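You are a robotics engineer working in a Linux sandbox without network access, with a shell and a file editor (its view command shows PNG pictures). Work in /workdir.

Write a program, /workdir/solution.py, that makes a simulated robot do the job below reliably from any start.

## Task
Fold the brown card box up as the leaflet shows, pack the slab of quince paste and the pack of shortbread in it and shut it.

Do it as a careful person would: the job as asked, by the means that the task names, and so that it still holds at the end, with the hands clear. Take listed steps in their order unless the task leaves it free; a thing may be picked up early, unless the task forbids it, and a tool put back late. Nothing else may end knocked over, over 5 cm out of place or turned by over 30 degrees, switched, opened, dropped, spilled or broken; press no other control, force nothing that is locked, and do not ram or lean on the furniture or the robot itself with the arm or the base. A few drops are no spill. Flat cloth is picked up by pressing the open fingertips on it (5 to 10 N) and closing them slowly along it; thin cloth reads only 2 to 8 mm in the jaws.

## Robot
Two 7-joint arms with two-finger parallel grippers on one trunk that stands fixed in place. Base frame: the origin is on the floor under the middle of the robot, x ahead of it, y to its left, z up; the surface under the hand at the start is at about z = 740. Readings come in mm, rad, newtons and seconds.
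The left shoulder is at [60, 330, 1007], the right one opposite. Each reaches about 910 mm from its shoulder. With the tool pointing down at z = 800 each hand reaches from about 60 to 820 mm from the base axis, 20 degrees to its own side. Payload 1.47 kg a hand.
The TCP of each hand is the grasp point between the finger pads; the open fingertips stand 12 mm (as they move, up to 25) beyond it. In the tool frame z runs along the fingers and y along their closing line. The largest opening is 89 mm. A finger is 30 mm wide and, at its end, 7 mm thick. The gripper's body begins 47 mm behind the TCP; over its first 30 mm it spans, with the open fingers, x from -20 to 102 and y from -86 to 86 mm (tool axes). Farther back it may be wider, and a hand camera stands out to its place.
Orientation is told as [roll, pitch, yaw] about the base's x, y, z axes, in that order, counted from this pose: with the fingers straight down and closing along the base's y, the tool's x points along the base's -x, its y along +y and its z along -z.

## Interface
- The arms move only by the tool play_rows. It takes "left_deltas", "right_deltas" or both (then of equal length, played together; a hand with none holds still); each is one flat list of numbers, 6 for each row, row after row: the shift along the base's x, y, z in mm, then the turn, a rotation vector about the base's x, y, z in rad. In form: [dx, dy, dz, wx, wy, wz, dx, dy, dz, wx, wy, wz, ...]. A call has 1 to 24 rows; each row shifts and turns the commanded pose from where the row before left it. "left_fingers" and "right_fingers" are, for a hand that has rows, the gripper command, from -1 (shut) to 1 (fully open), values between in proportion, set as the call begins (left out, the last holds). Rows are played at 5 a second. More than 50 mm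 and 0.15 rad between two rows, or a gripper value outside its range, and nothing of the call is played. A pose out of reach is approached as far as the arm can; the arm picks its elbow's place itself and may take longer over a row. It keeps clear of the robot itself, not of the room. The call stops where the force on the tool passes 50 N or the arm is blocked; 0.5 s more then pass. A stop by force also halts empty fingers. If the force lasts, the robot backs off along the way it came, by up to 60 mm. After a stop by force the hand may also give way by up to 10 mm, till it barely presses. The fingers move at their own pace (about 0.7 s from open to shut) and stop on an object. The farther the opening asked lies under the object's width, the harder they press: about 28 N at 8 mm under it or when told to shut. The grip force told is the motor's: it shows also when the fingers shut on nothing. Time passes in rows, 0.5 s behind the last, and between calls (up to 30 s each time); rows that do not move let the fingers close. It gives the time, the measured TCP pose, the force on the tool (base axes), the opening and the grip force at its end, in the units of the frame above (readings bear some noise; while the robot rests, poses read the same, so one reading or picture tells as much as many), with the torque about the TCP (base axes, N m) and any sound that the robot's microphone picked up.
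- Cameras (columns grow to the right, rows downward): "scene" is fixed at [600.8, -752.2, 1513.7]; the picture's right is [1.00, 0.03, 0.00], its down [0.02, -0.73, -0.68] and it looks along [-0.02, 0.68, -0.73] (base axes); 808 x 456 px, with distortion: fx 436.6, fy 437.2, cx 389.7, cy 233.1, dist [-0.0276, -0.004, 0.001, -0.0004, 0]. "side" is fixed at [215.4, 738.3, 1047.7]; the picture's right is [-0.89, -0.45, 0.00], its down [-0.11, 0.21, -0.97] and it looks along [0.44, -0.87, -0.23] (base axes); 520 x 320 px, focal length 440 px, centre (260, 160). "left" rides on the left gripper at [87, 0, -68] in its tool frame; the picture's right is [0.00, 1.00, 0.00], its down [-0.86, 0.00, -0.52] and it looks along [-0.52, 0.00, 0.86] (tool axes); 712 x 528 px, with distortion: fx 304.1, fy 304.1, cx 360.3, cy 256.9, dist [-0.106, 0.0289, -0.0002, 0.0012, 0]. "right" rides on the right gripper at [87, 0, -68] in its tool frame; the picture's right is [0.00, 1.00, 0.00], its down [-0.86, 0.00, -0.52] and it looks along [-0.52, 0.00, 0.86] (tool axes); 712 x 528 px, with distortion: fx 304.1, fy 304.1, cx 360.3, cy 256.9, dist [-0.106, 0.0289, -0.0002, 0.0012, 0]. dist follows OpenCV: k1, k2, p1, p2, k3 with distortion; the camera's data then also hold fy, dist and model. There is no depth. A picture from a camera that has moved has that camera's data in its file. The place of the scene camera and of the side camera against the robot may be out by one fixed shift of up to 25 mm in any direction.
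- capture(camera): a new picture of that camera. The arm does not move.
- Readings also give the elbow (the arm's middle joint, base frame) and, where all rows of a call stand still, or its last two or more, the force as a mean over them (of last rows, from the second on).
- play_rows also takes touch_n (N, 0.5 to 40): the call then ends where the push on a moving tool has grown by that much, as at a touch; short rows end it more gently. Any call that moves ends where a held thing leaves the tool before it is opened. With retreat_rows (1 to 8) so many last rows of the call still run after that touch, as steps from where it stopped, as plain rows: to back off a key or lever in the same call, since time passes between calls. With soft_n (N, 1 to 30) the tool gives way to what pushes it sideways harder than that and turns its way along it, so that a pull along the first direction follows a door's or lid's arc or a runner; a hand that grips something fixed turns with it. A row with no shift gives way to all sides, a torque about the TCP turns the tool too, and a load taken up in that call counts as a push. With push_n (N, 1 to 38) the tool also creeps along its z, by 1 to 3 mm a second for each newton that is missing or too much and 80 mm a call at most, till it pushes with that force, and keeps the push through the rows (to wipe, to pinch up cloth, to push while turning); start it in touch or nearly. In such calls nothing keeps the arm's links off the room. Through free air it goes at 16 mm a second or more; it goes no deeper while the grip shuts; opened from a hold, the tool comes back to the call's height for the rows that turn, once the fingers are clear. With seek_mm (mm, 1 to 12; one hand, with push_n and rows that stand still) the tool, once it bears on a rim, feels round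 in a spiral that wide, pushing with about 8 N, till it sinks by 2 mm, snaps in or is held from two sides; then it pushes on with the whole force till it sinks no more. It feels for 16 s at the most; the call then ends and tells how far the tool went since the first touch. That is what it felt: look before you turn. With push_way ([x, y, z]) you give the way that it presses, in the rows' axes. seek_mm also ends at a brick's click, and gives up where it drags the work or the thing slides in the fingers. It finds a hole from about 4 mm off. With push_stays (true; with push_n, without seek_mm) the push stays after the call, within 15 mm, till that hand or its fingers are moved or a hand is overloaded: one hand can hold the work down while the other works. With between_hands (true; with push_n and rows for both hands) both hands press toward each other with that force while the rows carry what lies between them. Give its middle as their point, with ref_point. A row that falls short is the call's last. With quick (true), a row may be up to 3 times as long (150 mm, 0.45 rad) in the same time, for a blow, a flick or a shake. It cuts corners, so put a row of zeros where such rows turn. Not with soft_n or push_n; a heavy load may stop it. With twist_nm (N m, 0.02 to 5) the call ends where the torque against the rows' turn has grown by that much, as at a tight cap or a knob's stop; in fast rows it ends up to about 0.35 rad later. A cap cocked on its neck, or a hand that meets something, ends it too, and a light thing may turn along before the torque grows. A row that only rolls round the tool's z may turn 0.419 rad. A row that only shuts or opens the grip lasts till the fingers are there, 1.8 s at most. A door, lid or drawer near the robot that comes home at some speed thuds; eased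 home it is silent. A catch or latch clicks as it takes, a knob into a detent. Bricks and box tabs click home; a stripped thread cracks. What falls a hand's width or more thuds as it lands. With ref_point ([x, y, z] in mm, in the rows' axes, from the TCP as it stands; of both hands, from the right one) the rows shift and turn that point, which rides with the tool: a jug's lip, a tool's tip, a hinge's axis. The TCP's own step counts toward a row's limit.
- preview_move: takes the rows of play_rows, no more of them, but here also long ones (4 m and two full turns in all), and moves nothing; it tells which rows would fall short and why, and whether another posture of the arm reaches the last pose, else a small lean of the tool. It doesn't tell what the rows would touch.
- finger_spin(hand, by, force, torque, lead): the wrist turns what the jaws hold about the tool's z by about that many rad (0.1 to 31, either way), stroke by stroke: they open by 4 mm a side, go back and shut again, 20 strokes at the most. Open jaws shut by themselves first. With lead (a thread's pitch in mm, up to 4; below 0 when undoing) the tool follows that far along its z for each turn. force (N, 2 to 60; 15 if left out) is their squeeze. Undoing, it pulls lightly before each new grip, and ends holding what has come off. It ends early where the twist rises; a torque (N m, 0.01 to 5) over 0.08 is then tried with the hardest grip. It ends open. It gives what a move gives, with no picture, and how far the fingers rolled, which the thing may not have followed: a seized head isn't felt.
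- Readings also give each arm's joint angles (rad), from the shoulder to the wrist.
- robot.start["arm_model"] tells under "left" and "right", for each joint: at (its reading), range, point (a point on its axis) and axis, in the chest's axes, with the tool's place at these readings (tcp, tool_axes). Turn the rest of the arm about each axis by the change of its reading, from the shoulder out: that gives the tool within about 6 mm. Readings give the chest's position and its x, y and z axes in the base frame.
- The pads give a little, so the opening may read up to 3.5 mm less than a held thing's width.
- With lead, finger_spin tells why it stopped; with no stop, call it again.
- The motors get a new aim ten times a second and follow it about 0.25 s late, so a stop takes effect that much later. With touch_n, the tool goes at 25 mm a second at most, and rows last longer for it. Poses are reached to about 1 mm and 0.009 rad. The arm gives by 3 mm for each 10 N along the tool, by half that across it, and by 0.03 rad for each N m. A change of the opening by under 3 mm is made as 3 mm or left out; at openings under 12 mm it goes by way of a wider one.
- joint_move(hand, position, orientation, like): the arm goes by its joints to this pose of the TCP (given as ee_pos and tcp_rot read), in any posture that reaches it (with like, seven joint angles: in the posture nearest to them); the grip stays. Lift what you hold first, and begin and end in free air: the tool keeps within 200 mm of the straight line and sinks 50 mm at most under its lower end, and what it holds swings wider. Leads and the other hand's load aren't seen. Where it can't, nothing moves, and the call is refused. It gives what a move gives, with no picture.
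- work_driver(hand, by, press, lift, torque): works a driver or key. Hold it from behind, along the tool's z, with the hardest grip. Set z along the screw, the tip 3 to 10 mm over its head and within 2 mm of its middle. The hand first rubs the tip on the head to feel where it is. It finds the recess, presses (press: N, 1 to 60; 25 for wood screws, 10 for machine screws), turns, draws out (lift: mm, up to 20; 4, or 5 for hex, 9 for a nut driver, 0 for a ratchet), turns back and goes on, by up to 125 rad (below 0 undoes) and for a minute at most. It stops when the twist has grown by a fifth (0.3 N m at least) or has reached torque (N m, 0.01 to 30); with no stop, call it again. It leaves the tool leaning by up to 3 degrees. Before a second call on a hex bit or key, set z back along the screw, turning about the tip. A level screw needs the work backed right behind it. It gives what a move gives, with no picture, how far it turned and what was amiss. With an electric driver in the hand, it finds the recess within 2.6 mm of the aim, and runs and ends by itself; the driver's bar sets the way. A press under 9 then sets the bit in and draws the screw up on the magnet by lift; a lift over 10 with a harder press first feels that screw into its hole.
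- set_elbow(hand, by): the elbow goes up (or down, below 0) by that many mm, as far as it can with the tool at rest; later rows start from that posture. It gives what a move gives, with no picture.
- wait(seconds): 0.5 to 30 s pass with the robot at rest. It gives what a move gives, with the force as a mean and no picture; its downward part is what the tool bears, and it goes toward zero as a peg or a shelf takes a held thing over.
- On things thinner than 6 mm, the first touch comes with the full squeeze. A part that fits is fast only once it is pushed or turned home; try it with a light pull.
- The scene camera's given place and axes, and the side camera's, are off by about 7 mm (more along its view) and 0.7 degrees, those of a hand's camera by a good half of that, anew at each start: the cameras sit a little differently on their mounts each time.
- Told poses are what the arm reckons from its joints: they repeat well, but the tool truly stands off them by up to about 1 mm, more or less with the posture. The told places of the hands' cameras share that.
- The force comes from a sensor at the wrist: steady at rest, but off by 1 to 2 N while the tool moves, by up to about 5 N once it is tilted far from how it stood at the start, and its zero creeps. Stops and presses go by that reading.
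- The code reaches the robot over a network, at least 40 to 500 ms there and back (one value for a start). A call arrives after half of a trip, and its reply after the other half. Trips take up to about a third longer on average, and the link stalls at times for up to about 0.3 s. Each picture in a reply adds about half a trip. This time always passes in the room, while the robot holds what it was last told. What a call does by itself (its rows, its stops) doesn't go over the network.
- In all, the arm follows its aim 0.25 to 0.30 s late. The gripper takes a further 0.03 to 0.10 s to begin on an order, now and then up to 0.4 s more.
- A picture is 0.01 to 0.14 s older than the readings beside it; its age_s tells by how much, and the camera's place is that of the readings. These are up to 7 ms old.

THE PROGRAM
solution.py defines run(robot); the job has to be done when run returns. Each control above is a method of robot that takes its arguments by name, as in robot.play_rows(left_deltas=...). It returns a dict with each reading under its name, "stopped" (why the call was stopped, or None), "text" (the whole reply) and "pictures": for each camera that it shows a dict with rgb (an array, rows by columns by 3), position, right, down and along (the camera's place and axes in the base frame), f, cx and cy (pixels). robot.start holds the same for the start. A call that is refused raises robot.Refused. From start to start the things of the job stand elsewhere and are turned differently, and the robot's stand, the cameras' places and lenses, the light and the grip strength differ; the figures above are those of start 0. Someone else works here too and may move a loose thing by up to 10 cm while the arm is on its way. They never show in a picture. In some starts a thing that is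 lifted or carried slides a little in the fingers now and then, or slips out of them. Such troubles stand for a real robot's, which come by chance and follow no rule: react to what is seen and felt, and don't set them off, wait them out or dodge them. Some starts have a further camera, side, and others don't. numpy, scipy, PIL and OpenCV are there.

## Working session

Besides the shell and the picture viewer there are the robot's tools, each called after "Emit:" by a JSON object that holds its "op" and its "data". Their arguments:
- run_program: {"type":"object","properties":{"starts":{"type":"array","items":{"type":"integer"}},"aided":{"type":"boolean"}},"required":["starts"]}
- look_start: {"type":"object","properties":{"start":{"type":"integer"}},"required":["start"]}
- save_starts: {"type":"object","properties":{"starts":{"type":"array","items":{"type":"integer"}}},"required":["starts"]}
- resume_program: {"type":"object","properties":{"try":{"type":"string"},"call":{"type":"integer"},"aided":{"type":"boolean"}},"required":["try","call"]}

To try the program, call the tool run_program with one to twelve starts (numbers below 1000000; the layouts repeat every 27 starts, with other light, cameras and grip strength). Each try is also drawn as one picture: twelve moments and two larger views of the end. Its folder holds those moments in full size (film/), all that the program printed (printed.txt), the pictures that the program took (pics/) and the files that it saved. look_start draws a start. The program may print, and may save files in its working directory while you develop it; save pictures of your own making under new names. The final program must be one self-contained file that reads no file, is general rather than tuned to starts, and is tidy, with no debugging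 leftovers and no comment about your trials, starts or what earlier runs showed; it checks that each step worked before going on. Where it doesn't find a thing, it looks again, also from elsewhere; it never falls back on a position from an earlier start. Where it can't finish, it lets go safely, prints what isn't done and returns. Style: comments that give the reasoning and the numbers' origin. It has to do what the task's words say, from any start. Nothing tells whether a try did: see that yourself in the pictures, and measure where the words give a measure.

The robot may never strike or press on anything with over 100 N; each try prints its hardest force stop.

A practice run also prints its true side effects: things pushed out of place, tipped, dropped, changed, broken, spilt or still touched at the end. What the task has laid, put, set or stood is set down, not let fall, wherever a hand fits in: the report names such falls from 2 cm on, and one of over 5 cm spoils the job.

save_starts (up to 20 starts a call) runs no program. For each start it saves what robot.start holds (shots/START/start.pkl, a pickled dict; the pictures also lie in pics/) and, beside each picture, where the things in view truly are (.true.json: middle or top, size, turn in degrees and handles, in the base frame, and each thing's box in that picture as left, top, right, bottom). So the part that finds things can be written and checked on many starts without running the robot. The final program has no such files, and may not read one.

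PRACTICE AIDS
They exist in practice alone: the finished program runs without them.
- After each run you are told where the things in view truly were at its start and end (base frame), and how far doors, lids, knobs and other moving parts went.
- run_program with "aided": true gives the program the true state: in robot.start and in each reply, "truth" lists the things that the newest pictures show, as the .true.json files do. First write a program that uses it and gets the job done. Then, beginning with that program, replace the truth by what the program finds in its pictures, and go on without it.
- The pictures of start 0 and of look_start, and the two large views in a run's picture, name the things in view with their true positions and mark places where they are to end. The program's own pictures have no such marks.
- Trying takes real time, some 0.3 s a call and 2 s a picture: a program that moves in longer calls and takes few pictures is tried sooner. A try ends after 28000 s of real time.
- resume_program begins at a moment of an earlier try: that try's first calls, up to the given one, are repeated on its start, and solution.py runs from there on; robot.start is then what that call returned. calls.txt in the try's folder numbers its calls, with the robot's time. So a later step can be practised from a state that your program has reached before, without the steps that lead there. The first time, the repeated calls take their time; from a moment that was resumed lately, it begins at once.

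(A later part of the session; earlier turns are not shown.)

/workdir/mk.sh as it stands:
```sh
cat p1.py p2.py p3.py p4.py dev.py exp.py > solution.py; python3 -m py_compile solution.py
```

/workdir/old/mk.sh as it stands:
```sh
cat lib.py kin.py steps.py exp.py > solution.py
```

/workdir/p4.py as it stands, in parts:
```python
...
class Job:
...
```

Emit:
{"op": "run_program", "data": {"starts": [137,141,122,126,127,131,132,133,134,129]}}

```text
start 137: the program ran to its end; ended at 487 s after 190 calls; force stops 1, the hardest at 55 N; side effects: none; picture: runs/078_start137/film.png
truly, at the start (base frame, mm): brown card box middle [645.0, 9.0, 741.0], turned 34.0 degrees; slab of quince paste middle [696.0, -336.0, 748.0], turned -7.0 degrees; brown card box inside top [644.0, 10.0, 743.0], turned 34.0 degrees; pack of shortbread middle [682.0, 365.0, 748.0], turned 0.0 degrees; brown card box left lid wing middle [433.0, 140.0, 741.0], turned to 0.0 degrees (shut 90.0, open 0.0); brown card box lid flap middle [464.0, 281.0, 741.0], turned to -0.0 degrees (shut 90.0, open 0.0); brown card box lid middle [521.0, 195.0, 741.0], turned to 0.0 degrees (shut 90.0, open 0.0); brown card box left side middle [550.0, -55.0, 741.0], turned to -0.0 degrees (shut 90.0, open 0.0); brown card box left front ear middle [613.0, -148.0, 741.0], turned to -0.0 degrees (shut 90.0, open 0.0); brown card box left back ear middle [488.0, 39.0, 741.0], turned to 0.0 degrees (shut 90.0, open 0.0); brown card box right lid wing middle [606.0, 255.0, 741.0], turned to 0.0 degrees (shut 90.0, open 0.0); brown card box back wall middle [582.0, 104.0, 741.0], turned to -0.0 degrees (shut 90.0, open 0.0); brown card box right back ear middle [678.0, 166.0, 741.0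], turned to 0.0 degrees (shut 90.0, open 0.0); brown card box front wall middle [708.0, -86.0, 741.0], turned to -0.0 degrees (shut 90.0, open 0.0); brown card box wall top middle [726.0, -112.0, 741.0], turned to -0.0 degrees (shut 90.0, open 0.0); brown card box inner wall middle [742.0, -137.0, 741.0], turned to -0.0 degrees (shut 90.0, open 0.0)
truly, at the end (base frame, mm): brown card box middle [507.0, -106.0, 741.0], turned 1.0 degrees; slab of quince paste middle [724.0, -377.0, 748.0], turned -7.0 degrees; brown card box inside top [507.0, -104.0, 743.0], turned 1.0 degrees; pack of shortbread middle [682.0, 365.0, 748.0], turned 0.0 degrees; brown card box inner wall middle [509.0, -216.0, 816.0], turned to 5.3 degrees (shut 90.0, open 0.0); brown card box wall top middle [509.0, -226.0, 787.0], turned to 54.3 degrees (shut 90.0, open 0.0); brown card box right front ear middle [570.0, -191.0, 773.0], turned to 85.0 degrees (shut 90.0, open 0.0); brown card box left front ear middle [445.0, -192.0, 774.0], turned to 85.3 degrees (shut 90.0, open 0.0); brown card box left back ear middle [443.0, -23.0, 774.0], turned to 88.7 degrees (shut 90.0, open 0.0); brown card box right back ear middle [568.0, -21.0, 773.0], turned to 87.6 degrees (shut 90.0, open 0.0); brown card box front wall middle [508.0, -210.0, 763.0], turned to 50.4 degrees (shut 90.0, open 0.0); brown card box right side middle [598.0, -105.0, 769.0], turned to 81.1 degrees (shut 90.0, open 0.0); brown card box left side middle [415.0, -107.0, 769.0], turned to 78.6 degrees (shut 90.0, open 0.0); brown card box back wall middle [506.0, 9.0, 741.0], turned to -0.0 degrees (shut 90.0, open 0.0); brown card box lid middle [505.0, 118.0, 741.0], turned to 0.0 degrees (shut 90.0, open 0.0); brown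 card box right lid wing middle [608.0, 122.0, 742.0], turned to 0.1 degrees (shut 90.0, open 0.0)
truly, parts that move: brown card box left lid wing turns from 90 (shut) to 0 (open) degrees: 0 at the start, 0 to 0.3 on the way, 0.2 at the end; brown card box lid flap turns from 90 (shut) to 0 (open) degrees: -0 at the start, -0.1 to 0.2 on the way, 0.2 at the end; brown card box lid turns from 90 (shut) to 0 (open) degrees: 0 at the start, -0.4 to 1.3 on the way, 0 at the end; brown card box left side turns from 90 (shut) to 0 (open) degrees: -0 at the start, -0 to 132 on the way, 78.6 at the end; brown card box left front ear turns from 90 (shut) to 0 (open) degrees: -0 at the start, -0 to 143.2 on the way, 85.3 at the end; brown card box left back ear turns from 90 (shut) to 0 (open) degrees: 0 at the start, -0.4 to 150.5 on the way, 88.7 at the end; brown card box right lid wing turns from 90 (shut) to 0 (open) degrees: 0 at the start, 0 to 0.2 on the way, 0.1 at the end; brown card box back wall turns from 90 (shut) to 0 (open) degrees: -0 at the start, -1.7 to 2.1 on the way, -0 at the end
Stopped, for the right hand was blocked. Not done: roll the front wall over; raise the back wall; fold the wings and the flap; pack the quince paste; pack the shortbread; shut the lid

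start 141: the program ran to its end; ended at 1028 s after 402 calls; force stops 0; side effects: none; picture: runs/078_start141/film.png
truly, at the start (base frame, mm): brown card box middle [647.0, -84.0, 741.0], turned 39.0 degrees; slab of quince paste middle [766.0, -441.0, 748.0], turned 172.0 degrees; brown card box inside top [646.0, -82.0, 743.0], turned 39.0 degrees; pack of shortbread middle [647.0, 301.0, 748.0], turned 156.0 degrees; brown card box lid flap middle [441.0, 171.0, 741.0], turned to 0.0 degrees (shut 90.0, open 0.0); brown card box lid middle [506.0, 90.0, 741.0], turned to -0.0 degrees (shut 90.0, open 0.0); brown card box left lid wing middle [424.0, 28.0, 741.0], turned to 0.0 degrees (shut 90.0, open 0.0); brown card box right lid wing middle [585.0, 158.0, 741.0], turned to 0.0 degrees (shut 90.0, open 0.0); brown card box back wall middle [575.0, 5.0, 741.0], turned to -0.0 degrees (shut 90.0, open 0.0); brown card box left back ear middle [487.0, -68.0, 741.0], turned to 0.0 degrees (shut 90.0, open 0.0); brown card box right back ear middle [664.0, 76.0, 741.0], turned to 0.0 degrees (shut 90.0, open 0.0); brown card box left side middle [558.0, -155.0, 741.0], turned to 0.0 degrees (shut 90.0, open 0.0)
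truly, at the end (base frame, mm): brown card box middle [563.0, -122.0, 741.0], turned 0.0 degrees; slab of quince paste middle [567.0, -146.0, 751.0], turned -180.0 degrees; brown card box inside top [563.0, -120.0, 743.0], turned 0.0 degrees; pack of shortbread middle [565.0, -83.0, 751.0], turned -180.0 degrees; brown card box wall top middle [562.0, -205.0, 797.0], turned to 81.1 degrees (shut 90.0, open 0.0); brown card box front wall middle [562.0, -208.0, 769.0], turned to 89.6 degrees (shut 90.0, open 0.0); brown card box inner wall middle [562.0, -201.0, 770.0], turned to 98.0 degrees (shut 90.0, open 0.0); brown card box left front ear middle [505.0, -205.0, 769.0], turned to 89.6 degrees (shut 90.0, open 0.0); brown card box lid flap middle [562.0, -198.0, 769.0], turned to 88.7 degrees (shut 90.0, open 0.0); brown card box right front ear middle [620.0, -205.0, 769.0], turned to 89.6 degrees (shut 90.0, open 0.0); brown card box lid middle [563.0, -117.0, 794.0], turned to 91.5 degrees (shut 90.0, open 0.0); brown card box left lid wing middle [481.0, -119.0, 773.0], turned to 91.1 degrees (shut 90.0, open 0.0); brown card box left side middle [476.0, -121.0, 769.0], turned to 89.4 degrees (shut 90.0, open 0.0); brown card box right lid wing middle [644.0, -120.0, 773.0], turned to 92.5 degrees (shut 90.0, open 0.0); brown card box right side middle [649.0, -122.0, 769.0], turned to 89.4 degrees (shut 90.0, open 0.0); brown card box back wall middle [563.0, -35.0, 769.0], turned to 90.0 degrees (shut 90.0, open 0.0)
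truly, parts that move: brown card box lid flap turns from 90 (shut) to 0 (open) degrees: 0 at the start, 0 to 108.1 on the way, 88.7 at the end; brown card box lid turns from 90 (shut) to 0 (open) degrees: -0 at the start, -0.4 to 91.5 on the way, 91.5 at the end; brown card box left lid wing turns from 90 (shut) to 0 (open) degrees: 0 at the start, 0 to 152.5 on the way, 91.1 at the end; brown card box right lid wing turns from 90 (shut) to 0 (open) degrees: 0 at the start, 0 to 154.9 on the way, 92.5 at the end; brown card box back wall turns from 90 (shut) to 0 (open) degrees: -0 at the start, -0.7 to 90.5 on the way, 90 at the end; brown card box left back ear turns from 90 (shut) to 0 (open) degrees: 0 at the start, -2.8 to 149.9 on the way, 89.6 at the end; brown card box right back ear turns from 90 (shut) to 0 (open) degrees: 0 at the start, -2.5 to 148.8 on the way, 89.6 at the end; brown card box left side turns from 90 (shut) to 0 (open) degrees: 0 at the start, 0 to 135.9 on the way, 89.4 at the end
The box is folded, packed and shut.

start 122: the program ran to its end; ended at 869 s after 369 calls; force stops 0; side effects: none; picture: runs/078_start122/film.png
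truly, at the start (base frame, mm): brown card box middle [652.0, 77.0, 741.0], turned 159.0 degrees; slab of quince paste middle [681.0, -362.0, 748.0], turned 16.0 degrees; brown card box inside top [651.0, 75.0, 743.0], turned 159.0 degrees; pack of shortbread middle [557.0, 352.0, 748.0], turned 162.0 degrees; brown card box left lid wing middle [669.0, -172.0, 741.0], turned to 0.0 degrees (shut 90.0, open 0.0); brown card box lid middle [573.0, -132.0, 741.0], turned to 0.0 degrees (shut 90.0, open 0.0); brown card box lid flap middle [536.0, -230.0, 741.0], turned to 0.0 degrees (shut 90.0, open 0.0); brown card box back wall middle [611.0, -30.0, 741.0], turned to -0.0 degrees (shut 90.0, open 0.0); brown card box left back ear middle [719.0, -69.0, 741.0], turned to 0.0 degrees (shut 90.0, open 0.0); brown card box right lid wing middle [475.0, -99.0, 741.0], turned to 0.0 degrees (shut 90.0, open 0.0); brown card box right back ear middle [505.0, 12.0, 741.0], turned to 0.0 degrees (shut 90.0, open 0.0); brown card box left side middle [758.0, 37.0, 741.0], turned to -0.0 degrees (shut 90.0, open 0.0); brown card box right side middle [545.0, 117.0, 741.0], turned to -0.0 degrees (shut 90.0, open 0.0); brown card box right front ear middle [585.0, 223.0, 741.0], turned to -0.0 degrees (shut 90.0, open 0.0); brown card box front wall middle [692.0, 184.0, 741.0], turned to -0.0 degrees (shut 90.0, open 0.0); brown card box left front ear middle [798.0, 142.0, 741.0], turned to -0.0 degrees (shut 90.0, open 0.0)
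truly, at the end (base frame, mm): brown card box middle [560.0, 112.0, 741.0], turned -177.0 degrees; slab of quince paste middle [561.0, 145.0, 751.0], turned 3.0 degrees; brown card box inside top [560.0, 110.0, 743.0], turned -177.0 degrees; pack of shortbread middle [564.0, 75.0, 751.0], turned -177.0 degrees; brown card box wall top middle [555.0, 196.0, 797.0], turned to 81.3 degrees (shut 90.0, open 0.0); brown card box front wall middle [555.0, 199.0, 769.0], turned to 89.6 degrees (shut 90.0, open 0.0); brown card box right front ear middle [498.0, 192.0, 769.0], turned to 89.6 degrees (shut 90.0, open 0.0); brown card box inner wall middle [556.0, 192.0, 770.0], turned to 97.8 degrees (shut 90.0, open 0.0); brown card box lid flap middle [556.0, 187.0, 769.0], turned to 86.3 degrees (shut 90.0, open 0.0); brown card box left front ear middle [613.0, 198.0, 769.0], turned to 89.6 degrees (shut 90.0, open 0.0); brown card box lid middle [560.0, 105.0, 794.0], turned to 93.6 degrees (shut 90.0, open 0.0); brown card box right side middle [473.0, 108.0, 769.0], turned to 89.5 degrees (shut 90.0, open 0.0); brown card box right lid wing middle [479.0, 104.0, 773.0], turned to 92.5 degrees (shut 90.0, open 0.0); brown card box left side middle [646.0, 117.0, 769.0], turned to 89.5 degrees (shut 90.0, open 0.0); brown card box left lid wing middle [641.0, 112.0, 773.0], turned to 91.5 degrees (shut 90.0, open 0.0); brown card box back wall middle [564.0, 25.0, 769.0], turned to 88.1 degrees (shut 90.0, open 0.0)
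truly, parts that move: brown card box left lid wing turns from 90 (shut) to 0 (open) degrees: 0 at the start, 0 to 153.3 on the way, 91.5 at the end; brown card box lid turns from 90 (shut) to 0 (open) degrees: 0 at the start, -1.8 to 93.6 on the way, 93.6 at the end; brown card box lid flap turns from 90 (shut) to 0 (open) degrees: 0 at the start, -0.1 to 109.4 on the way, 86.3 at the end; brown card box back wall turns from 90 (shut) to 0 (open) degrees: -0 at the start, -2.6 to 90.4 on the way, 88.1 at the end; brown card box left back ear turns from 90 (shut) to 0 (open) degrees: 0 at the start, -3 to 148.9 on the way, 89.5 at the end; brown card box right lid wing turns from 90 (shut) to 0 (open) degrees: 0 at the start, 0 to 154.8 on the way, 92.5 at the end; brown card box right back ear turns from 90 (shut) to 0 (open) degrees: 0 at the start, -2.1 to 150.1 on the way, 89.6 at the end; brown card box left side turns from 90 (shut) to 0 (open) degrees: -0 at the start, -0 to 136 on the way, 89.5 at the end
The box is folded, packed and shut.

start 126: the program ran to its end; ended at 968 s after 400 calls; force stops 0; side effects: none; picture: runs/078_start126/film.png
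truly, at the start (base frame, mm): brown card box middle [611.0, -92.0, 741.0], turned 138.0 degrees; slab of quince paste middle [564.0, -538.0, 748.0], turned -29.0 degrees; brown card box inside top [610.0, -93.0, 743.0], turned 138.0 degrees; pack of shortbread middle [567.0, 227.0, 748.0], turned 66.0 degrees; brown card box right front ear middle [603.0, 68.0, 741.0], turned to -0.0 degrees (shut 90.0, open 0.0); brown card box lid flap middle [391.0, -335.0, 741.0], turned to 0.0 degrees (shut 90.0, open 0.0); brown card box right side middle [527.0, -15.0, 741.0], turned to 0.0 degrees (shut 90.0, open 0.0); brown card box lid middle [461.0, -257.0, 741.0], turned to -0.0 degrees (shut 90.0, open 0.0); brown card box left lid wing middle [535.0, -329.0, 741.0], turned to 0.0 degrees (shut 90.0, open 0.0); brown card box right lid wing middle [382.0, -190.0, 741.0], turned to 0.0 degrees (shut 90.0, open 0.0); brown card box right back ear middle [451.0, -99.0, 741.0], turned to 0.0 degrees (shut 90.0, open 0.0); brown card box back wall middle [534.0, -177.0, 741.0], turned to -0.0 degrees (shut 90.0, open 0.0); brown card box front wall middle [688.0, -8.0, 741.0], turned to -0.0 degrees (shut 90.0, open 0.0); brown card box wall top middle [709.0, 15.0, 741.0], turned to -0.0 degrees (shut 90.0, open 0.0); brown card box left back ear middle [620.0, -252.0, 741.0], turned to 0.0 degrees (shut 90.0, open 0.0); brown card box inner wall middle [730.0, 38.0, 741.0], turned to -0.0 degrees (shut 90.0, open 0.0)
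truly, at the end (base frame, mm): brown card box middle [511.0, 120.0, 741.0], turned -179.0 degrees; slab of quince paste middle [514.0, 153.0, 751.0], turned 0.0 degrees; brown card box inside top [511.0, 119.0, 743.0], turned -179.0 degrees; pack of shortbread middle [513.0, 82.0, 751.0], turned 1.0 degrees; brown card box wall top middle [510.0, 204.0, 797.0], turned to 80.9 degrees (shut 90.0, open 0.0); brown card box front wall middle [510.0, 207.0, 769.0], turned to 89.6 degrees (shut 90.0, open 0.0); brown card box right front ear middle [452.0, 203.0, 769.0], turned to 89.6 degrees (shut 90.0, open 0.0); brown card box inner wall middle [510.0, 200.0, 770.0], turned to 98.2 degrees (shut 90.0, open 0.0); brown card box lid flap middle [510.0, 196.0, 770.0], turned to 87.0 degrees (shut 90.0, open 0.0); brown card box left front ear middle [567.0, 205.0, 769.0], turned to 89.6 degrees (shut 90.0, open 0.0); brown card box lid middle [511.0, 114.0, 795.0], turned to 92.9 degrees (shut 90.0, open 0.0); brown card box right side middle [424.0, 119.0, 769.0], turned to 89.4 degrees (shut 90.0, open 0.0); brown card box right lid wing middle [430.0, 115.0, 773.0], turned to 91.2 degrees (shut 90.0, open 0.0); brown card box left lid wing middle [593.0, 118.0, 773.0], turned to 91.0 degrees (shut 90.0, open 0.0); brown card box left side middle [598.0, 122.0, 769.0], turned to 89.4 degrees (shut 90.0, open 0.0); brown card box back wall middle [513.0, 33.0, 769.0], turned to 88.4 degrees (shut 90.0, open 0.0)
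truly, parts that move: brown card box right front ear turns from 90 (shut) to 0 (open) degrees: -0 at the start, -6.5 to 143.8 on the way, 89.6 at the end; brown card box lid flap turns from 90 (shut) to 0 (open) degrees: 0 at the start, -0.1 to 106.7 on the way, 87 at the end; brown card box right side turns from 90 (shut) to 0 (open) degrees: 0 at the start, 0 to 137.9 on the way, 89.4 at the end; brown card box lid turns from 90 (shut) to 0 (open) degrees: -0 at the start, -1.7 to 92.9 on the way, 92.9 at the end; brown card box left lid wing turns from 90 (shut) to 0 (open) degrees: 0 at the start, 0 to 152.4 on the way, 91 at the end; brown card box right lid wing turns from 90 (shut) to 0 (open) degrees: 0 at the start, 0 to 152.7 on the way, 91.2 at the end; brown card box right back ear turns from 90 (shut) to 0 (open) degrees: 0 at the start, -6.5 to 150.5 on the way, 89.6 at the end; brown card box back wall turns from 90 (shut) to 0 (open) degrees: -0 at the start, -2.6 to 90.5 on the way, 88.4 at the end
The box is folded, packed and shut.

start 127: the program ran to its end; ended at 944 s after 369 calls; force stops 0; side effects: none; picture: runs/078_start127/film.png
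truly, at the start (base frame, mm): brown card box middle [622.0, 55.0, 741.0], turned 160.0 degrees; slab of quince paste middle [574.0, -424.0, 748.0], turned -53.0 degrees; brown card box inside top [621.0, 53.0, 743.0], turned 160.0 degrees; pack of shortbread middle [540.0, 364.0, 748.0], turned 94.0 degrees; brown card box right front ear middle [553.0, 199.0, 741.0], turned to -0.0 degrees (shut 90.0, open 0.0); brown card box right lid wing middle [448.0, -123.0, 741.0], turned to 0.0 degrees (shut 90.0, open 0.0); brown card box right side middle [515.0, 94.0, 741.0], turned to -0.0 degrees (shut 90.0, open 0.0); brown card box lid flap middle [511.0, -253.0, 741.0], turned to 0.0 degrees (shut 90.0, open 0.0); brown card box lid middle [546.0, -155.0, 741.0], turned to 0.0 degrees (shut 90.0, open 0.0); brown card box right back ear middle [477.0, -12.0, 741.0], turned to 0.0 degrees (shut 90.0, open 0.0); brown card box front wall middle [661.0, 162.0, 741.0], turned to -0.0 degrees (shut 90.0, open 0.0); brown card box back wall middle [583.0, -53.0, 741.0], turned to -0.0 degrees (shut 90.0, open 0.0); brown card box left lid wing middle [643.0, -193.0, 741.0], turned to 0.0 degrees (shut 90.0, open 0.0); brown card box wall top middle [671.0, 191.0, 741.0], turned to -0.0 degrees (shut 90.0, open 0.0); brown card box inner wall middle [682.0, 220.0, 741.0], turned to -0.0 degrees (shut 90.0, open 0.0); brown card box left back ear middle [691.0, -90.0, 741.0], turned to 0.0 degrees (shut 90.0, open 0.0)
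truly, at the end (base frame, mm): brown card box middle [505.0, 112.0, 741.0], turned -177.0 degrees; slab of quince paste middle [508.0, 137.0, 751.0], turned 3.0 degrees; brown card box inside top [505.0, 110.0, 743.0], turned -177.0 degrees; pack of shortbread middle [508.0, 73.0, 751.0], turned -177.0 degrees; brown card box wall top middle [501.0, 195.0, 797.0], turned to 81.2 degrees (shut 90.0, open 0.0); brown card box front wall middle [501.0, 199.0, 769.0], turned to 89.6 degrees (shut 90.0, open 0.0); brown card box inner wall middle [501.0, 192.0, 770.0], turned to 97.9 degrees (shut 90.0, open 0.0); brown card box right front ear middle [443.0, 192.0, 769.0], turned to 89.6 degrees (shut 90.0, open 0.0); brown card box lid flap middle [501.0, 188.0, 772.0], turned to 89.6 degrees (shut 90.0, open 0.0); brown card box left front ear middle [558.0, 198.0, 769.0], turned to 89.6 degrees (shut 90.0, open 0.0); brown card box lid middle [505.0, 107.0, 796.0], turned to 90.6 degrees (shut 90.0, open 0.0); brown card box right lid wing middle [424.0, 106.0, 774.0], turned to 90.2 degrees (shut 90.0, open 0.0); brown card box right side middle [418.0, 107.0, 769.0], turned to 89.3 degrees (shut 90.0, open 0.0); brown card box left lid wing middle [587.0, 114.0, 774.0], turned to 90.6 degrees (shut 90.0, open 0.0); brown card box left side middle [592.0, 116.0, 769.0], turned to 89.3 degrees (shut 90.0, open 0.0); brown card box back wall middle [510.0, 25.0, 769.0], turned to 90.0 degrees (shut 90.0, open 0.0)
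truly, parts that move: brown card box right front ear turns from 90 (shut) to 0 (open) degrees: -0 at the start, -2.6 to 143.5 on the way, 89.6 at the end; brown card box right lid wing turns from 90 (shut) to 0 (open) degrees: 0 at the start, 0 to 151.1 on the way, 90.2 at the end; brown card box right side turns from 90 (shut) to 0 (open) degrees: -0 at the start, -0 to 135.8 on the way, 89.3 at the end; brown card box lid flap turns from 90 (shut) to 0 (open) degrees: 0 at the start, -0.1 to 106.2 on the way, 89.6 at the end; brown card box lid turns from 90 (shut) to 0 (open) degrees: 0 at the start, -0.4 to 90.6 on the way, 90.6 at the end; brown card box right back ear turns from 90 (shut) to 0 (open) degrees: 0 at the start, -2.6 to 149.7 on the way, 89.6 at the end; brown card box front wall turns from 90 (shut) to 0 (open) degrees: -0 at the start, -0 to 92.1 on the way, 89.6 at the end; brown card box back wall turns from 90 (shut) to 0 (open) degrees: -0 at the start, -1.5 to 90.5 on the way, 90 at the end
The box is folded, packed and shut.

start 131: the program ran to its end; ended at 902 s after 364 calls; force stops 0; side effects: none; picture: runs/078_start131/film.png
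truly, at the start (base frame, mm): brown card box middle [508.0, 46.0, 741.0], turned -165.0 degrees; slab of quince paste middle [621.0, -382.0, 748.0], turned 33.0 degrees; brown card box inside top [508.0, 45.0, 743.0], turned -165.0 degrees; pack of shortbread middle [504.0, 468.0, 748.0], turned -66.0 degrees; brown card box lid flap middle [594.0, -270.0, 741.0], turned to 0.0 degrees (shut 90.0, open 0.0); brown card box lid middle [567.0, -169.0, 741.0], turned to 0.0 degrees (shut 90.0, open 0.0); brown card box right lid wing middle [468.0, -200.0, 741.0], turned to 0.0 degrees (shut 90.0, open 0.0); brown card box left lid wing middle [668.0, -145.0, 741.0], turned to 0.0 degrees (shut 90.0, open 0.0); brown card box back wall middle [538.0, -64.0, 741.0], turned to -0.0 degrees (shut 90.0, open 0.0); brown card box right back ear middle [428.0, -92.0, 741.0], turned to 0.0 degrees (shut 90.0, open 0.0); brown card box left back ear middle [648.0, -32.0, 741.0], turned to 0.0 degrees (shut 90.0, open 0.0); brown card box inner wall middle [462.0, 216.0, 741.0], turned to -0.0 degrees (shut 90.0, open 0.0); brown card box wall top middle [470.0, 186.0, 741.0], turned to -0.0 degrees (shut 90.0, open 0.0); brown card box front wall middle [478.0, 156.0, 741.0], turned to -0.0 degrees (shut 90.0, open 0.0); brown card box right front ear middle [368.0, 125.0, 741.0], turned to -0.0 degrees (shut 90.0, open 0.0); brown card box left front ear middle [588.0, 185.0, 741.0], turned to -0.0 degrees (shut 90.0, open 0.0)
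truly, at the end (base frame, mm): brown card box middle [453.0, 114.0, 741.0], turned -175.0 degrees; slab of quince paste middle [453.0, 146.0, 751.0], turned 4.0 degrees; brown card box inside top [453.0, 112.0, 743.0], turned -175.0 degrees; pack of shortbread middle [458.0, 76.0, 751.0], turned 5.0 degrees; brown card box wall top middle [446.0, 197.0, 797.0], turned to 81.0 degrees (shut 90.0, open 0.0); brown card box front wall middle [446.0, 200.0, 769.0], turned to 89.6 degrees (shut 90.0, open 0.0); brown card box inner wall middle [446.0, 193.0, 770.0], turned to 98.1 degrees (shut 90.0, open 0.0); brown card box right front ear middle [389.0, 192.0, 769.0], turned to 89.6 degrees (shut 90.0, open 0.0); brown card box lid flap middle [447.0, 189.0, 771.0], turned to 88.6 degrees (shut 90.0, open 0.0); brown card box left front ear middle [503.0, 202.0, 769.0], turned to 89.6 degrees (shut 90.0, open 0.0); brown card box lid middle [454.0, 108.0, 795.0], turned to 91.5 degrees (shut 90.0, open 0.0); brown card box right lid wing middle [372.0, 104.0, 774.0], turned to 90.7 degrees (shut 90.0, open 0.0); brown card box right side middle [367.0, 106.0, 769.0], turned to 89.3 degrees (shut 90.0, open 0.0); brown card box left lid wing middle [534.0, 118.0, 774.0], turned to 91.7 degrees (shut 90.0, open 0.0); brown card box left side middle [540.0, 121.0, 769.0], turned to 89.3 degrees (shut 90.0, open 0.0); brown card box back wall middle [461.0, 27.0, 769.0], turned to 89.3 degrees (shut 90.0, open 0.0)
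truly, parts that move: brown card box lid flap turns from 90 (shut) to 0 (open) degrees: 0 at the start, 0 to 106.9 on the way, 88.6 at the end; brown card box lid turns from 90 (shut) to 0 (open) degrees: 0 at the start, -0.4 to 91.5 on the way, 91.5 at the end; brown card box right lid wing turns from 90 (shut) to 0 (open) degrees: 0 at the start, 0 to 152 on the way, 90.7 at the end; brown card box left lid wing turns from 90 (shut) to 0 (open) degrees: 0 at the start, 0 to 153.7 on the way, 91.7 at the end; brown card box back wall turns from 90 (shut) to 0 (open) degrees: -0 at the start, -3.7 to 90.5 on the way, 89.3 at the end; brown card box right back ear turns from 90 (shut) to 0 (open) degrees: 0 at the start, -2.5 to 149.5 on the way, 89.6 at the end; brown card box left back ear turns from 90 (shut) to 0 (open) degrees: 0 at the start, -3.6 to 149.8 on the way, 89.6 at the end; brown card box inner wall turns from 90 (shut) to 0 (open) degrees: -0 at the start, -1.3 to 109.6 on the way, 98.1 at the end
The box is folded, packed and shut.

start 132: the program ran to its end; ended at 884 s after 369 calls; force stops 0; side effects: none; picture: runs/078_start132/film.png
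truly, at the start (base frame, mm): brown card box middle [486.0, -178.0, 741.0], turned 11.0 degrees; slab of quince paste middle [710.0, -439.0, 748.0], turned -77.0 degrees; brown card box inside top [486.0, -176.0, 743.0], turned 11.0 degrees; pack of shortbread middle [546.0, 297.0, 748.0], turned -105.0 degrees; brown card box lid middle [443.0, 41.0, 741.0], turned to -0.0 degrees (shut 90.0, open 0.0); brown card box right lid wing middle [544.0, 64.0, 741.0], turned to 0.0 degrees (shut 90.0, open 0.0); brown card box lid flap middle [423.0, 143.0, 741.0], turned to 0.0 degrees (shut 90.0, open 0.0); brown card box left lid wing middle [341.0, 24.0, 741.0], turned to 0.0 degrees (shut 90.0, open 0.0); brown card box left front ear middle [396.0, -311.0, 741.0], turned to -0.0 degrees (shut 90.0, open 0.0); brown card box back wall middle [464.0, -66.0, 741.0], turned to -0.0 degrees (shut 90.0, open 0.0); brown card box right back ear middle [576.0, -46.0, 741.0], turned to 0.0 degrees (shut 90.0, open 0.0); brown card box wall top middle [514.0, -320.0, 741.0], turned to -0.0 degrees (shut 90.0, open 0.0); brown card box inner wall middle [520.0, -350.0, 741.0], turned to -0.0 degrees (shut 90.0, open 0.0); brown card box front wall middle [508.0, -290.0, 741.0], turned to -0.0 degrees (shut 90.0, open 0.0); brown card box left back ear middle [352.0, -90.0, 741.0], turned to 0.0 degrees (shut 90.0, open 0.0); brown card box left side middle [374.0, -200.0, 741.0], turned to -0.0 degrees (shut 90.0, open 0.0)
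truly, at the end (base frame, mm): brown card box middle [460.0, -124.0, 741.0], turned -1.0 degrees; slab of quince paste middle [462.0, -155.0, 751.0], turned -1.0 degrees; brown card box inside top [460.0, -122.0, 743.0], turned -1.0 degrees; pack of shortbread middle [462.0, -86.0, 751.0], turned 179.0 degrees; brown card box wall top middle [458.0, -207.0, 797.0], turned to 81.2 degrees (shut 90.0, open 0.0); brown card box front wall middle [458.0, -211.0, 769.0], turned to 89.6 degrees (shut 90.0, open 0.0); brown card box left front ear middle [401.0, -206.0, 769.0], turned to 89.6 degrees (shut 90.0, open 0.0); brown card box inner wall middle [458.0, -204.0, 770.0], turned to 98.0 degrees (shut 90.0, open 0.0); brown card box lid flap middle [458.0, -200.0, 769.0], turned to 87.1 degrees (shut 90.0, open 0.0); brown card box right front ear middle [515.0, -209.0, 769.0], turned to 89.6 degrees (shut 90.0, open 0.0); brown card box lid middle [460.0, -118.0, 794.0], turned to 92.9 degrees (shut 90.0, open 0.0); brown card box left side middle [373.0, -122.0, 769.0], turned to 89.5 degrees (shut 90.0, open 0.0); brown card box left lid wing middle [379.0, -119.0, 773.0], turned to 92.1 degrees (shut 90.0, open 0.0); brown card box right lid wing middle [541.0, -122.0, 773.0], turned to 92.3 degrees (shut 90.0, open 0.0); brown card box right side middle [547.0, -126.0, 769.0], turned to 89.5 degrees (shut 90.0, open 0.0); brown card box back wall middle [462.0, -37.0, 769.0], turned to 88.6 degrees (shut 90.0, open 0.0)
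truly, parts that move: brown card box lid turns from 90 (shut) to 0 (open) degrees: -0 at the start, -0.4 to 92.9 on the way, 92.9 at the end; brown card box right lid wing turns from 90 (shut) to 0 (open) degrees: 0 at the start, 0 to 154.5 on the way, 92.3 at the end; brown card box lid flap turns from 90 (shut) to 0 (open) degrees: 0 at the start, 0 to 107 on the way, 87.1 at the end; brown card box left lid wing turns from 90 (shut) to 0 (open) degrees: 0 at the start, 0 to 154.1 on the way, 92.1 at the end; brown card box left front ear turns from 90 (shut) to 0 (open) degrees: -0 at the start, -2 to 143.1 on the way, 89.6 at the end; brown card box back wall turns from 90 (shut) to 0 (open) degrees: -0 at the start, -1.5 to 90.5 on the way, 88.6 at the end; brown card box right back ear turns from 90 (shut) to 0 (open) degrees: 0 at the start, -3.9 to 149.4 on the way, 89.5 at the end; brown card box wall top turns from 90 (shut) to 0 (open) degrees: -0 at the start, -0 to 98 on the way, 81.2 at the end
The box is folded, packed and shut.

start 133: the program ran to its end; ended at 990 s after 368 calls; force stops 0; side effects: none; picture: runs/078_start133/film.png
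truly, at the start (base frame, mm): brown card box middle [583.0, -139.0, 741.0], turned 2.0 degrees; slab of quince paste middle [609.0, -445.0, 748.0], turned -158.0 degrees; brown card box inside top [582.0, -137.0, 743.0], turned 2.0 degrees; pack of shortbread middle [808.0, 243.0, 748.0], turned -112.0 degrees; brown card box inner wall middle [588.0, -314.0, 741.0], turned to -0.0 degrees (shut 90.0, open 0.0); brown card box wall top middle [587.0, -284.0, 741.0], turned to -0.0 degrees (shut 90.0, open 0.0); brown card box front wall middle [586.0, -253.0, 741.0], turned to -0.0 degrees (shut 90.0, open 0.0); brown card box left front ear middle [472.0, -255.0, 741.0], turned to -0.0 degrees (shut 90.0, open 0.0); brown card box right front ear middle [700.0, -248.0, 741.0], turned to -0.0 degrees (shut 90.0, open 0.0); brown card box left side middle [468.0, -142.0, 741.0], turned to -0.0 degrees (shut 90.0, open 0.0); brown card box right side middle [697.0, -136.0, 741.0], turned to -0.0 degrees (shut 90.0, open 0.0); brown card box back wall middle [579.0, -25.0, 741.0], turned to -0.0 degrees (shut 90.0, open 0.0); brown card box left back ear middle [465.0, -30.0, 741.0], turned to 0.0 degrees (shut 90.0, open 0.0); brown card box right back ear middle [693.0, -23.0, 741.0], turned to 0.0 degrees (shut 90.0, open 0.0)
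truly, at the end (base frame, mm): brown card box middle [511.0, -117.0, 741.0], turned -2.0 degrees; slab of quince paste middle [513.0, -147.0, 751.0], turned 180.0 degrees; brown card box inside top [511.0, -115.0, 743.0], turned -2.0 degrees; pack of shortbread middle [514.0, -77.0, 751.0], turned 180.0 degrees; brown card box wall top middle [509.0, -200.0, 797.0], turned to 81.4 degrees (shut 90.0, open 0.0); brown card box front wall middle [509.0, -204.0, 769.0], turned to 89.5 degrees (shut 90.0, open 0.0); brown card box inner wall middle [509.0, -196.0, 770.0], turned to 97.8 degrees (shut 90.0, open 0.0); brown card box left front ear middle [452.0, -199.0, 769.0], turned to 89.6 degrees (shut 90.0, open 0.0); brown card box lid flap middle [509.0, -193.0, 771.0], turned to 88.7 degrees (shut 90.0, open 0.0); brown card box right front ear middle [567.0, -202.0, 769.0], turned to 89.6 degrees (shut 90.0, open 0.0); brown card box lid middle [511.0, -111.0, 795.0], turned to 91.4 degrees (shut 90.0, open 0.0); brown card box left lid wing middle [430.0, -112.0, 774.0], turned to 91.2 degrees (shut 90.0, open 0.0); brown card box left side middle [425.0, -114.0, 769.0], turned to 89.3 degrees (shut 90.0, open 0.0); brown card box right lid wing middle [592.0, -117.0, 774.0], turned to 93.0 degrees (shut 90.0, open 0.0); brown card box right side middle [598.0, -119.0, 769.0], turned to 89.3 degrees (shut 90.0, open 0.0); brown card box back wall middle [514.0, -30.0, 769.0], turned to 89.6 degrees (shut 90.0, open 0.0)
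truly, parts that move: brown card box inner wall turns from 90 (shut) to 0 (open) degrees: -0 at the start, -0.5 to 109.5 on the way, 97.8 at the end; brown card box wall top turns from 90 (shut) to 0 (open) degrees: -0 at the start, -0 to 96.6 on the way, 81.4 at the end; brown card box front wall turns from 90 (shut) to 0 (open) degrees: -0 at the start, -0 to 91.8 on the way, 89.5 at the end; brown card box left front ear turns from 90 (shut) to 0 (open) degrees: -0 at the start, -9.3 to 143.8 on the way, 89.6 at the end; brown card box right front ear turns from 90 (shut) to 0 (open) degrees: -0 at the start, -3.7 to 143.1 on the way, 89.6 at the end; brown card box left side turns from 90 (shut) to 0 (open) degrees: -0 at the start, -0 to 139.2 on the way, 89.3 at the end; brown card box right side turns from 90 (shut) to 0 (open) degrees: -0 at the start, -0 to 136.4 on the way, 89.3 at the end; brown card box back wall turns from 90 (shut) to 0 (open) degrees: -0 at the start, -1.1 to 90.4 on the way, 89.6 at the end
The box is folded, packed and shut.

start 134: the program ran to its end; ended at 297 s after 118 calls; force stops 1, the hardest at 52 N; side effects: none; picture: runs/078_start134/film.png
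truly, at the start (base frame, mm): brown card box middle [636.0, -243.0, 741.0], turned 16.0 degrees; slab of quince paste middle [772.0, -604.0, 748.0], turned 26.0 degrees; brown card box inside top [635.0, -242.0, 743.0], turned 16.0 degrees; pack of shortbread middle [644.0, 198.0, 748.0], turned -50.0 degrees
truly, at the end (base frame, mm): brown card box middle [597.0, -121.0, 741.0], turned 8.0 degrees; slab of quince paste middle [772.0, -604.0, 748.0], turned 26.0 degrees; brown card box inside top [597.0, -119.0, 743.0], turned 8.0 degrees; pack of shortbread middle [642.0, 334.0, 748.0], turned -50.0 degrees; brown card box right side middle [688.0, -109.0, 769.0], turned to 80.1 degrees (shut 90.0, open 0.0); brown card box left side middle [499.0, -134.0, 766.0], turned to 63.5 degrees (shut 90.0, open 0.0); brown card box right back ear middle [673.0, 3.0, 768.0], turned to -1.1 degrees (shut 90.0, open 0.0); brown card box left front ear middle [514.0, -246.0, 766.0], turned to -0.0 degrees (shut 90.0, open 0.0); brown card box left back ear middle [484.0, -23.0, 766.0], turned to 0.0 degrees (shut 90.0, open 0.0); brown card box back wall middle [582.0, -8.0, 741.0], turned to -0.0 degrees (shut 90.0, open 0.0); brown card box front wall middle [612.0, -234.0, 742.0], turned to 0.2 degrees (shut 90.0, open 0.0); brown card box right front ear middle [703.0, -220.0, 768.0], turned to -1.1 degrees (shut 90.0, open 0.0); brown card box wall top middle [616.0, -265.0, 742.0], turned to -0.1 degrees (shut 90.0, open 0.0); brown card box inner wall middle [620.0, -295.0, 742.0], turned to 0.0 degrees (shut 90.0, open 0.0); brown card box lid middle [567.0, 100.0, 741.0], turned to 0.0 degrees (shut 90.0, open 0.0); brown card box right lid wing middle [670.0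, 117.0, 742.0], turned to 0.0 degrees (shut 90.0, open 0.0)
truly, parts that move: brown card box lid flap turns from 90 (shut) to 0 (open) degrees: 0 at the start, 0 to 0 on the way, -0 at the end; brown card box left side turns from 90 (shut) to 0 (open) degrees: -0 at the start, -0 to 124 on the way, 63.5 at the end; brown card box left front ear turns from 90 (shut) to 0 (open) degrees: -0 at the start, -0 to -0 on the way, -0 at the end; brown card box left back ear turns from 90 (shut) to 0 (open) degrees: 0 at the start, 0 to 0 on the way, 0 at the end; brown card box back wall turns from 90 (shut) to 0 (open) degrees: -0 at the start, -0 to 0.5 on the way, -0 at the end; brown card box front wall turns from 90 (shut) to 0 (open) degrees: -0 at the start, -0 to 0.7 on the way, 0.2 at the end; brown card box left lid wing turns from 90 (shut) to 0 (open) degrees: 0 at the start, 0 to 0 on the way, -0 at the end; brown card box wall top turns from 90 (shut) to 0 (open) degrees: -0 at the start, -0.1 to -0 on the way, -0.1 at the end
Stopped, for the right hand was blocked. Not done: fold the sides up; fold the ears in; roll the front wall over; raise the back wall; fold the wings and the flap; pack the quince paste; pack the shortbread; shut the lid

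start 129: the program ran to its end; ended at 895 s after 377 calls; force stops 0; side effects: none; picture: runs/078_start129/film.png
truly, at the start (base frame, mm): brown card box middle [631.0, -96.0, 741.0], turned 8.0 degrees; slab of quince paste middle [486.0, -430.0, 748.0], turned 0.0 degrees; brown card box inside top [631.0, -94.0, 743.0], turned 8.0 degrees; pack of shortbread middle [687.0, 302.0, 748.0], turned 91.0 degrees
truly, at the end (base frame, mm): brown card box middle [456.0, -124.0, 741.0], turned -1.0 degrees; slab of quince paste middle [460.0, -155.0, 751.0], turned 0.0 degrees; brown card box inside top [456.0, -122.0, 743.0], turned -1.0 degrees; pack of shortbread middle [460.0, -86.0, 751.0], turned 179.0 degrees; brown card box wall top middle [454.0, -207.0, 797.0], turned to 81.3 degrees (shut 90.0, open 0.0); brown card box front wall middle [454.0, -211.0, 769.0], turned to 89.6 degrees (shut 90.0, open 0.0); brown card box inner wall middle [454.0, -204.0, 770.0], turned to 97.9 degrees (shut 90.0, open 0.0); brown card box left front ear middle [397.0, -206.0, 769.0], turned to 89.6 degrees (shut 90.0, open 0.0); brown card box lid flap middle [454.0, -199.0, 769.0], turned to 86.1 degrees (shut 90.0, open 0.0); brown card box right front ear middle [512.0, -209.0, 769.0], turned to 89.6 degrees (shut 90.0, open 0.0); brown card box lid middle [457.0, -117.0, 794.0], turned to 93.7 degrees (shut 90.0, open 0.0); brown card box left side middle [370.0, -122.0, 769.0], turned to 89.5 degrees (shut 90.0, open 0.0); brown card box left lid wing middle [375.0, -118.0, 773.0], turned to 91.2 degrees (shut 90.0, open 0.0); brown card box right side middle [543.0, -126.0, 769.0], turned to 89.5 degrees (shut 90.0, open 0.0);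 brown card box right lid wing middle [538.0, -122.0, 773.0], turned to 91.0 degrees (shut 90.0, open 0.0); brown card box back wall middle [459.0, -36.0, 769.0], turned to 87.9 degrees (shut 90.0, open 0.0)
truly, parts that move: brown card box lid flap turns from 90 (shut) to 0 (open) degrees: 0 at the start, 0 to 107.5 on the way, 86.1 at the end; brown card box left lid wing turns from 90 (shut) to 0 (open) degrees: 0 at the start, 0 to 153 on the way, 91.2 at the end; brown card box lid turns from 90 (shut) to 0 (open) degrees: 0 at the start, -0.4 to 93.7 on the way, 93.7 at the end; brown card box left front ear turns from 90 (shut) to 0 (open) degrees: -0 at the start, -2.6 to 144.5 on the way, 89.6 at the end; brown card box left side turns from 90 (shut) to 0 (open) degrees: -0 at the start, -0 to 135.8 on the way, 89.5 at the end; brown card box inner wall turns from 90 (shut) to 0 (open) degrees: -0 at the start, -0.9 to 108.2 on the way, 97.9 at the end; brown card box wall top turns from 90 (shut) to 0 (open) degrees: -0 at the start, -0 to 96 on the way, 81.3 at the end; brown card box front wall turns from 90 (shut) to 0 (open) degrees: -0 at the start, -0 to 92.1 on the way, 89.6 at the end
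The box is folded, packed and shut.
```

```bash
cd /workdir; cat > exp.py <<'P'

def _steps(s): return [('find', s.find_all), ('ready', s.get_ready), ('s', s.fold_sides), ('e', s.fold_ears), ('f', s.fold_front)]
Job.steps=_steps
P
sh mk.sh; tail -22 runs/078_start137/calls.txt | tr '\n' ';'; echo; tail -50 runs/078_start134/calls.txt | tr '\n' ';'
```

```text
169 428.8 s play_rows;170 433.0 s play_rows;171 436.6 s wait;172 437.8 s play_rows;173 439.2 s play_rows;174 444.6 s play_rows;175 455.1 s wait;176 457.1 s play_rows;177 458.3 s play_rows;178 460.7 s play_rows;179 460.7 s capture;180 463.7 s play_rows;181 466.1 s play_rows;182 470.3 s play_rows;183 472.1 s play_rows;184 475.9 s play_rows;185 476.9 s play_rows;186 477.9 s play_rows;187 481.3 s play_rows;188 482.3 s play_rows;189 483.2 s play_rows;190 487.2 s play_rows;
69 184.2 s play_rows;70 186.1 s play_rows;71 186.4 s capture;72 190.0 s play_rows;73 192.1 s play_rows;74 193.0 s play_rows;75 194.4 s play_rows;76 196.1 s play_rows;77 196.3 s capture;78 198.8 s play_rows;79 202.0 s play_rows;80 203.9 s play_rows;81 205.7 s play_rows;82 210.2 s play_rows;83 211.8 s play_rows;84 212.2 s capture;85 214.7 s play_rows;86 216.3 s play_rows;87 220.6 s play_rows;88 223.8 s play_rows;89 225.0 s play_rows;90 237.8 s wait;91 240.6 s play_rows;92 242.4 s play_rows;93 242.7 s capture;94 244.8 s play_rows;95 246.9 s play_rows;96 248.6 s play_rows;97 250.2 s play_rows;98 250.5 s capture;99 253.0 s play_rows;100 255.2 s play_rows;101 257.1 s play_rows;102 258.9 s play_rows;103 263.3 s play_rows;104 265.0 s play_rows;105 266.7 s play_rows;106 267.0 s capture;107 270.5 s play_rows;108 271.9 s play_rows;109 276.2 s play_rows;110 279.3 s play_rows;111 280.8 s play_rows;112 282.1 s play_rows;113 283.3 s play_rows;114 287.4 s play_rows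;115 288.9 s play_rows;116 289.8 s play_rows;117 292.1 s play_rows;118 296.6 s play_rows;
```

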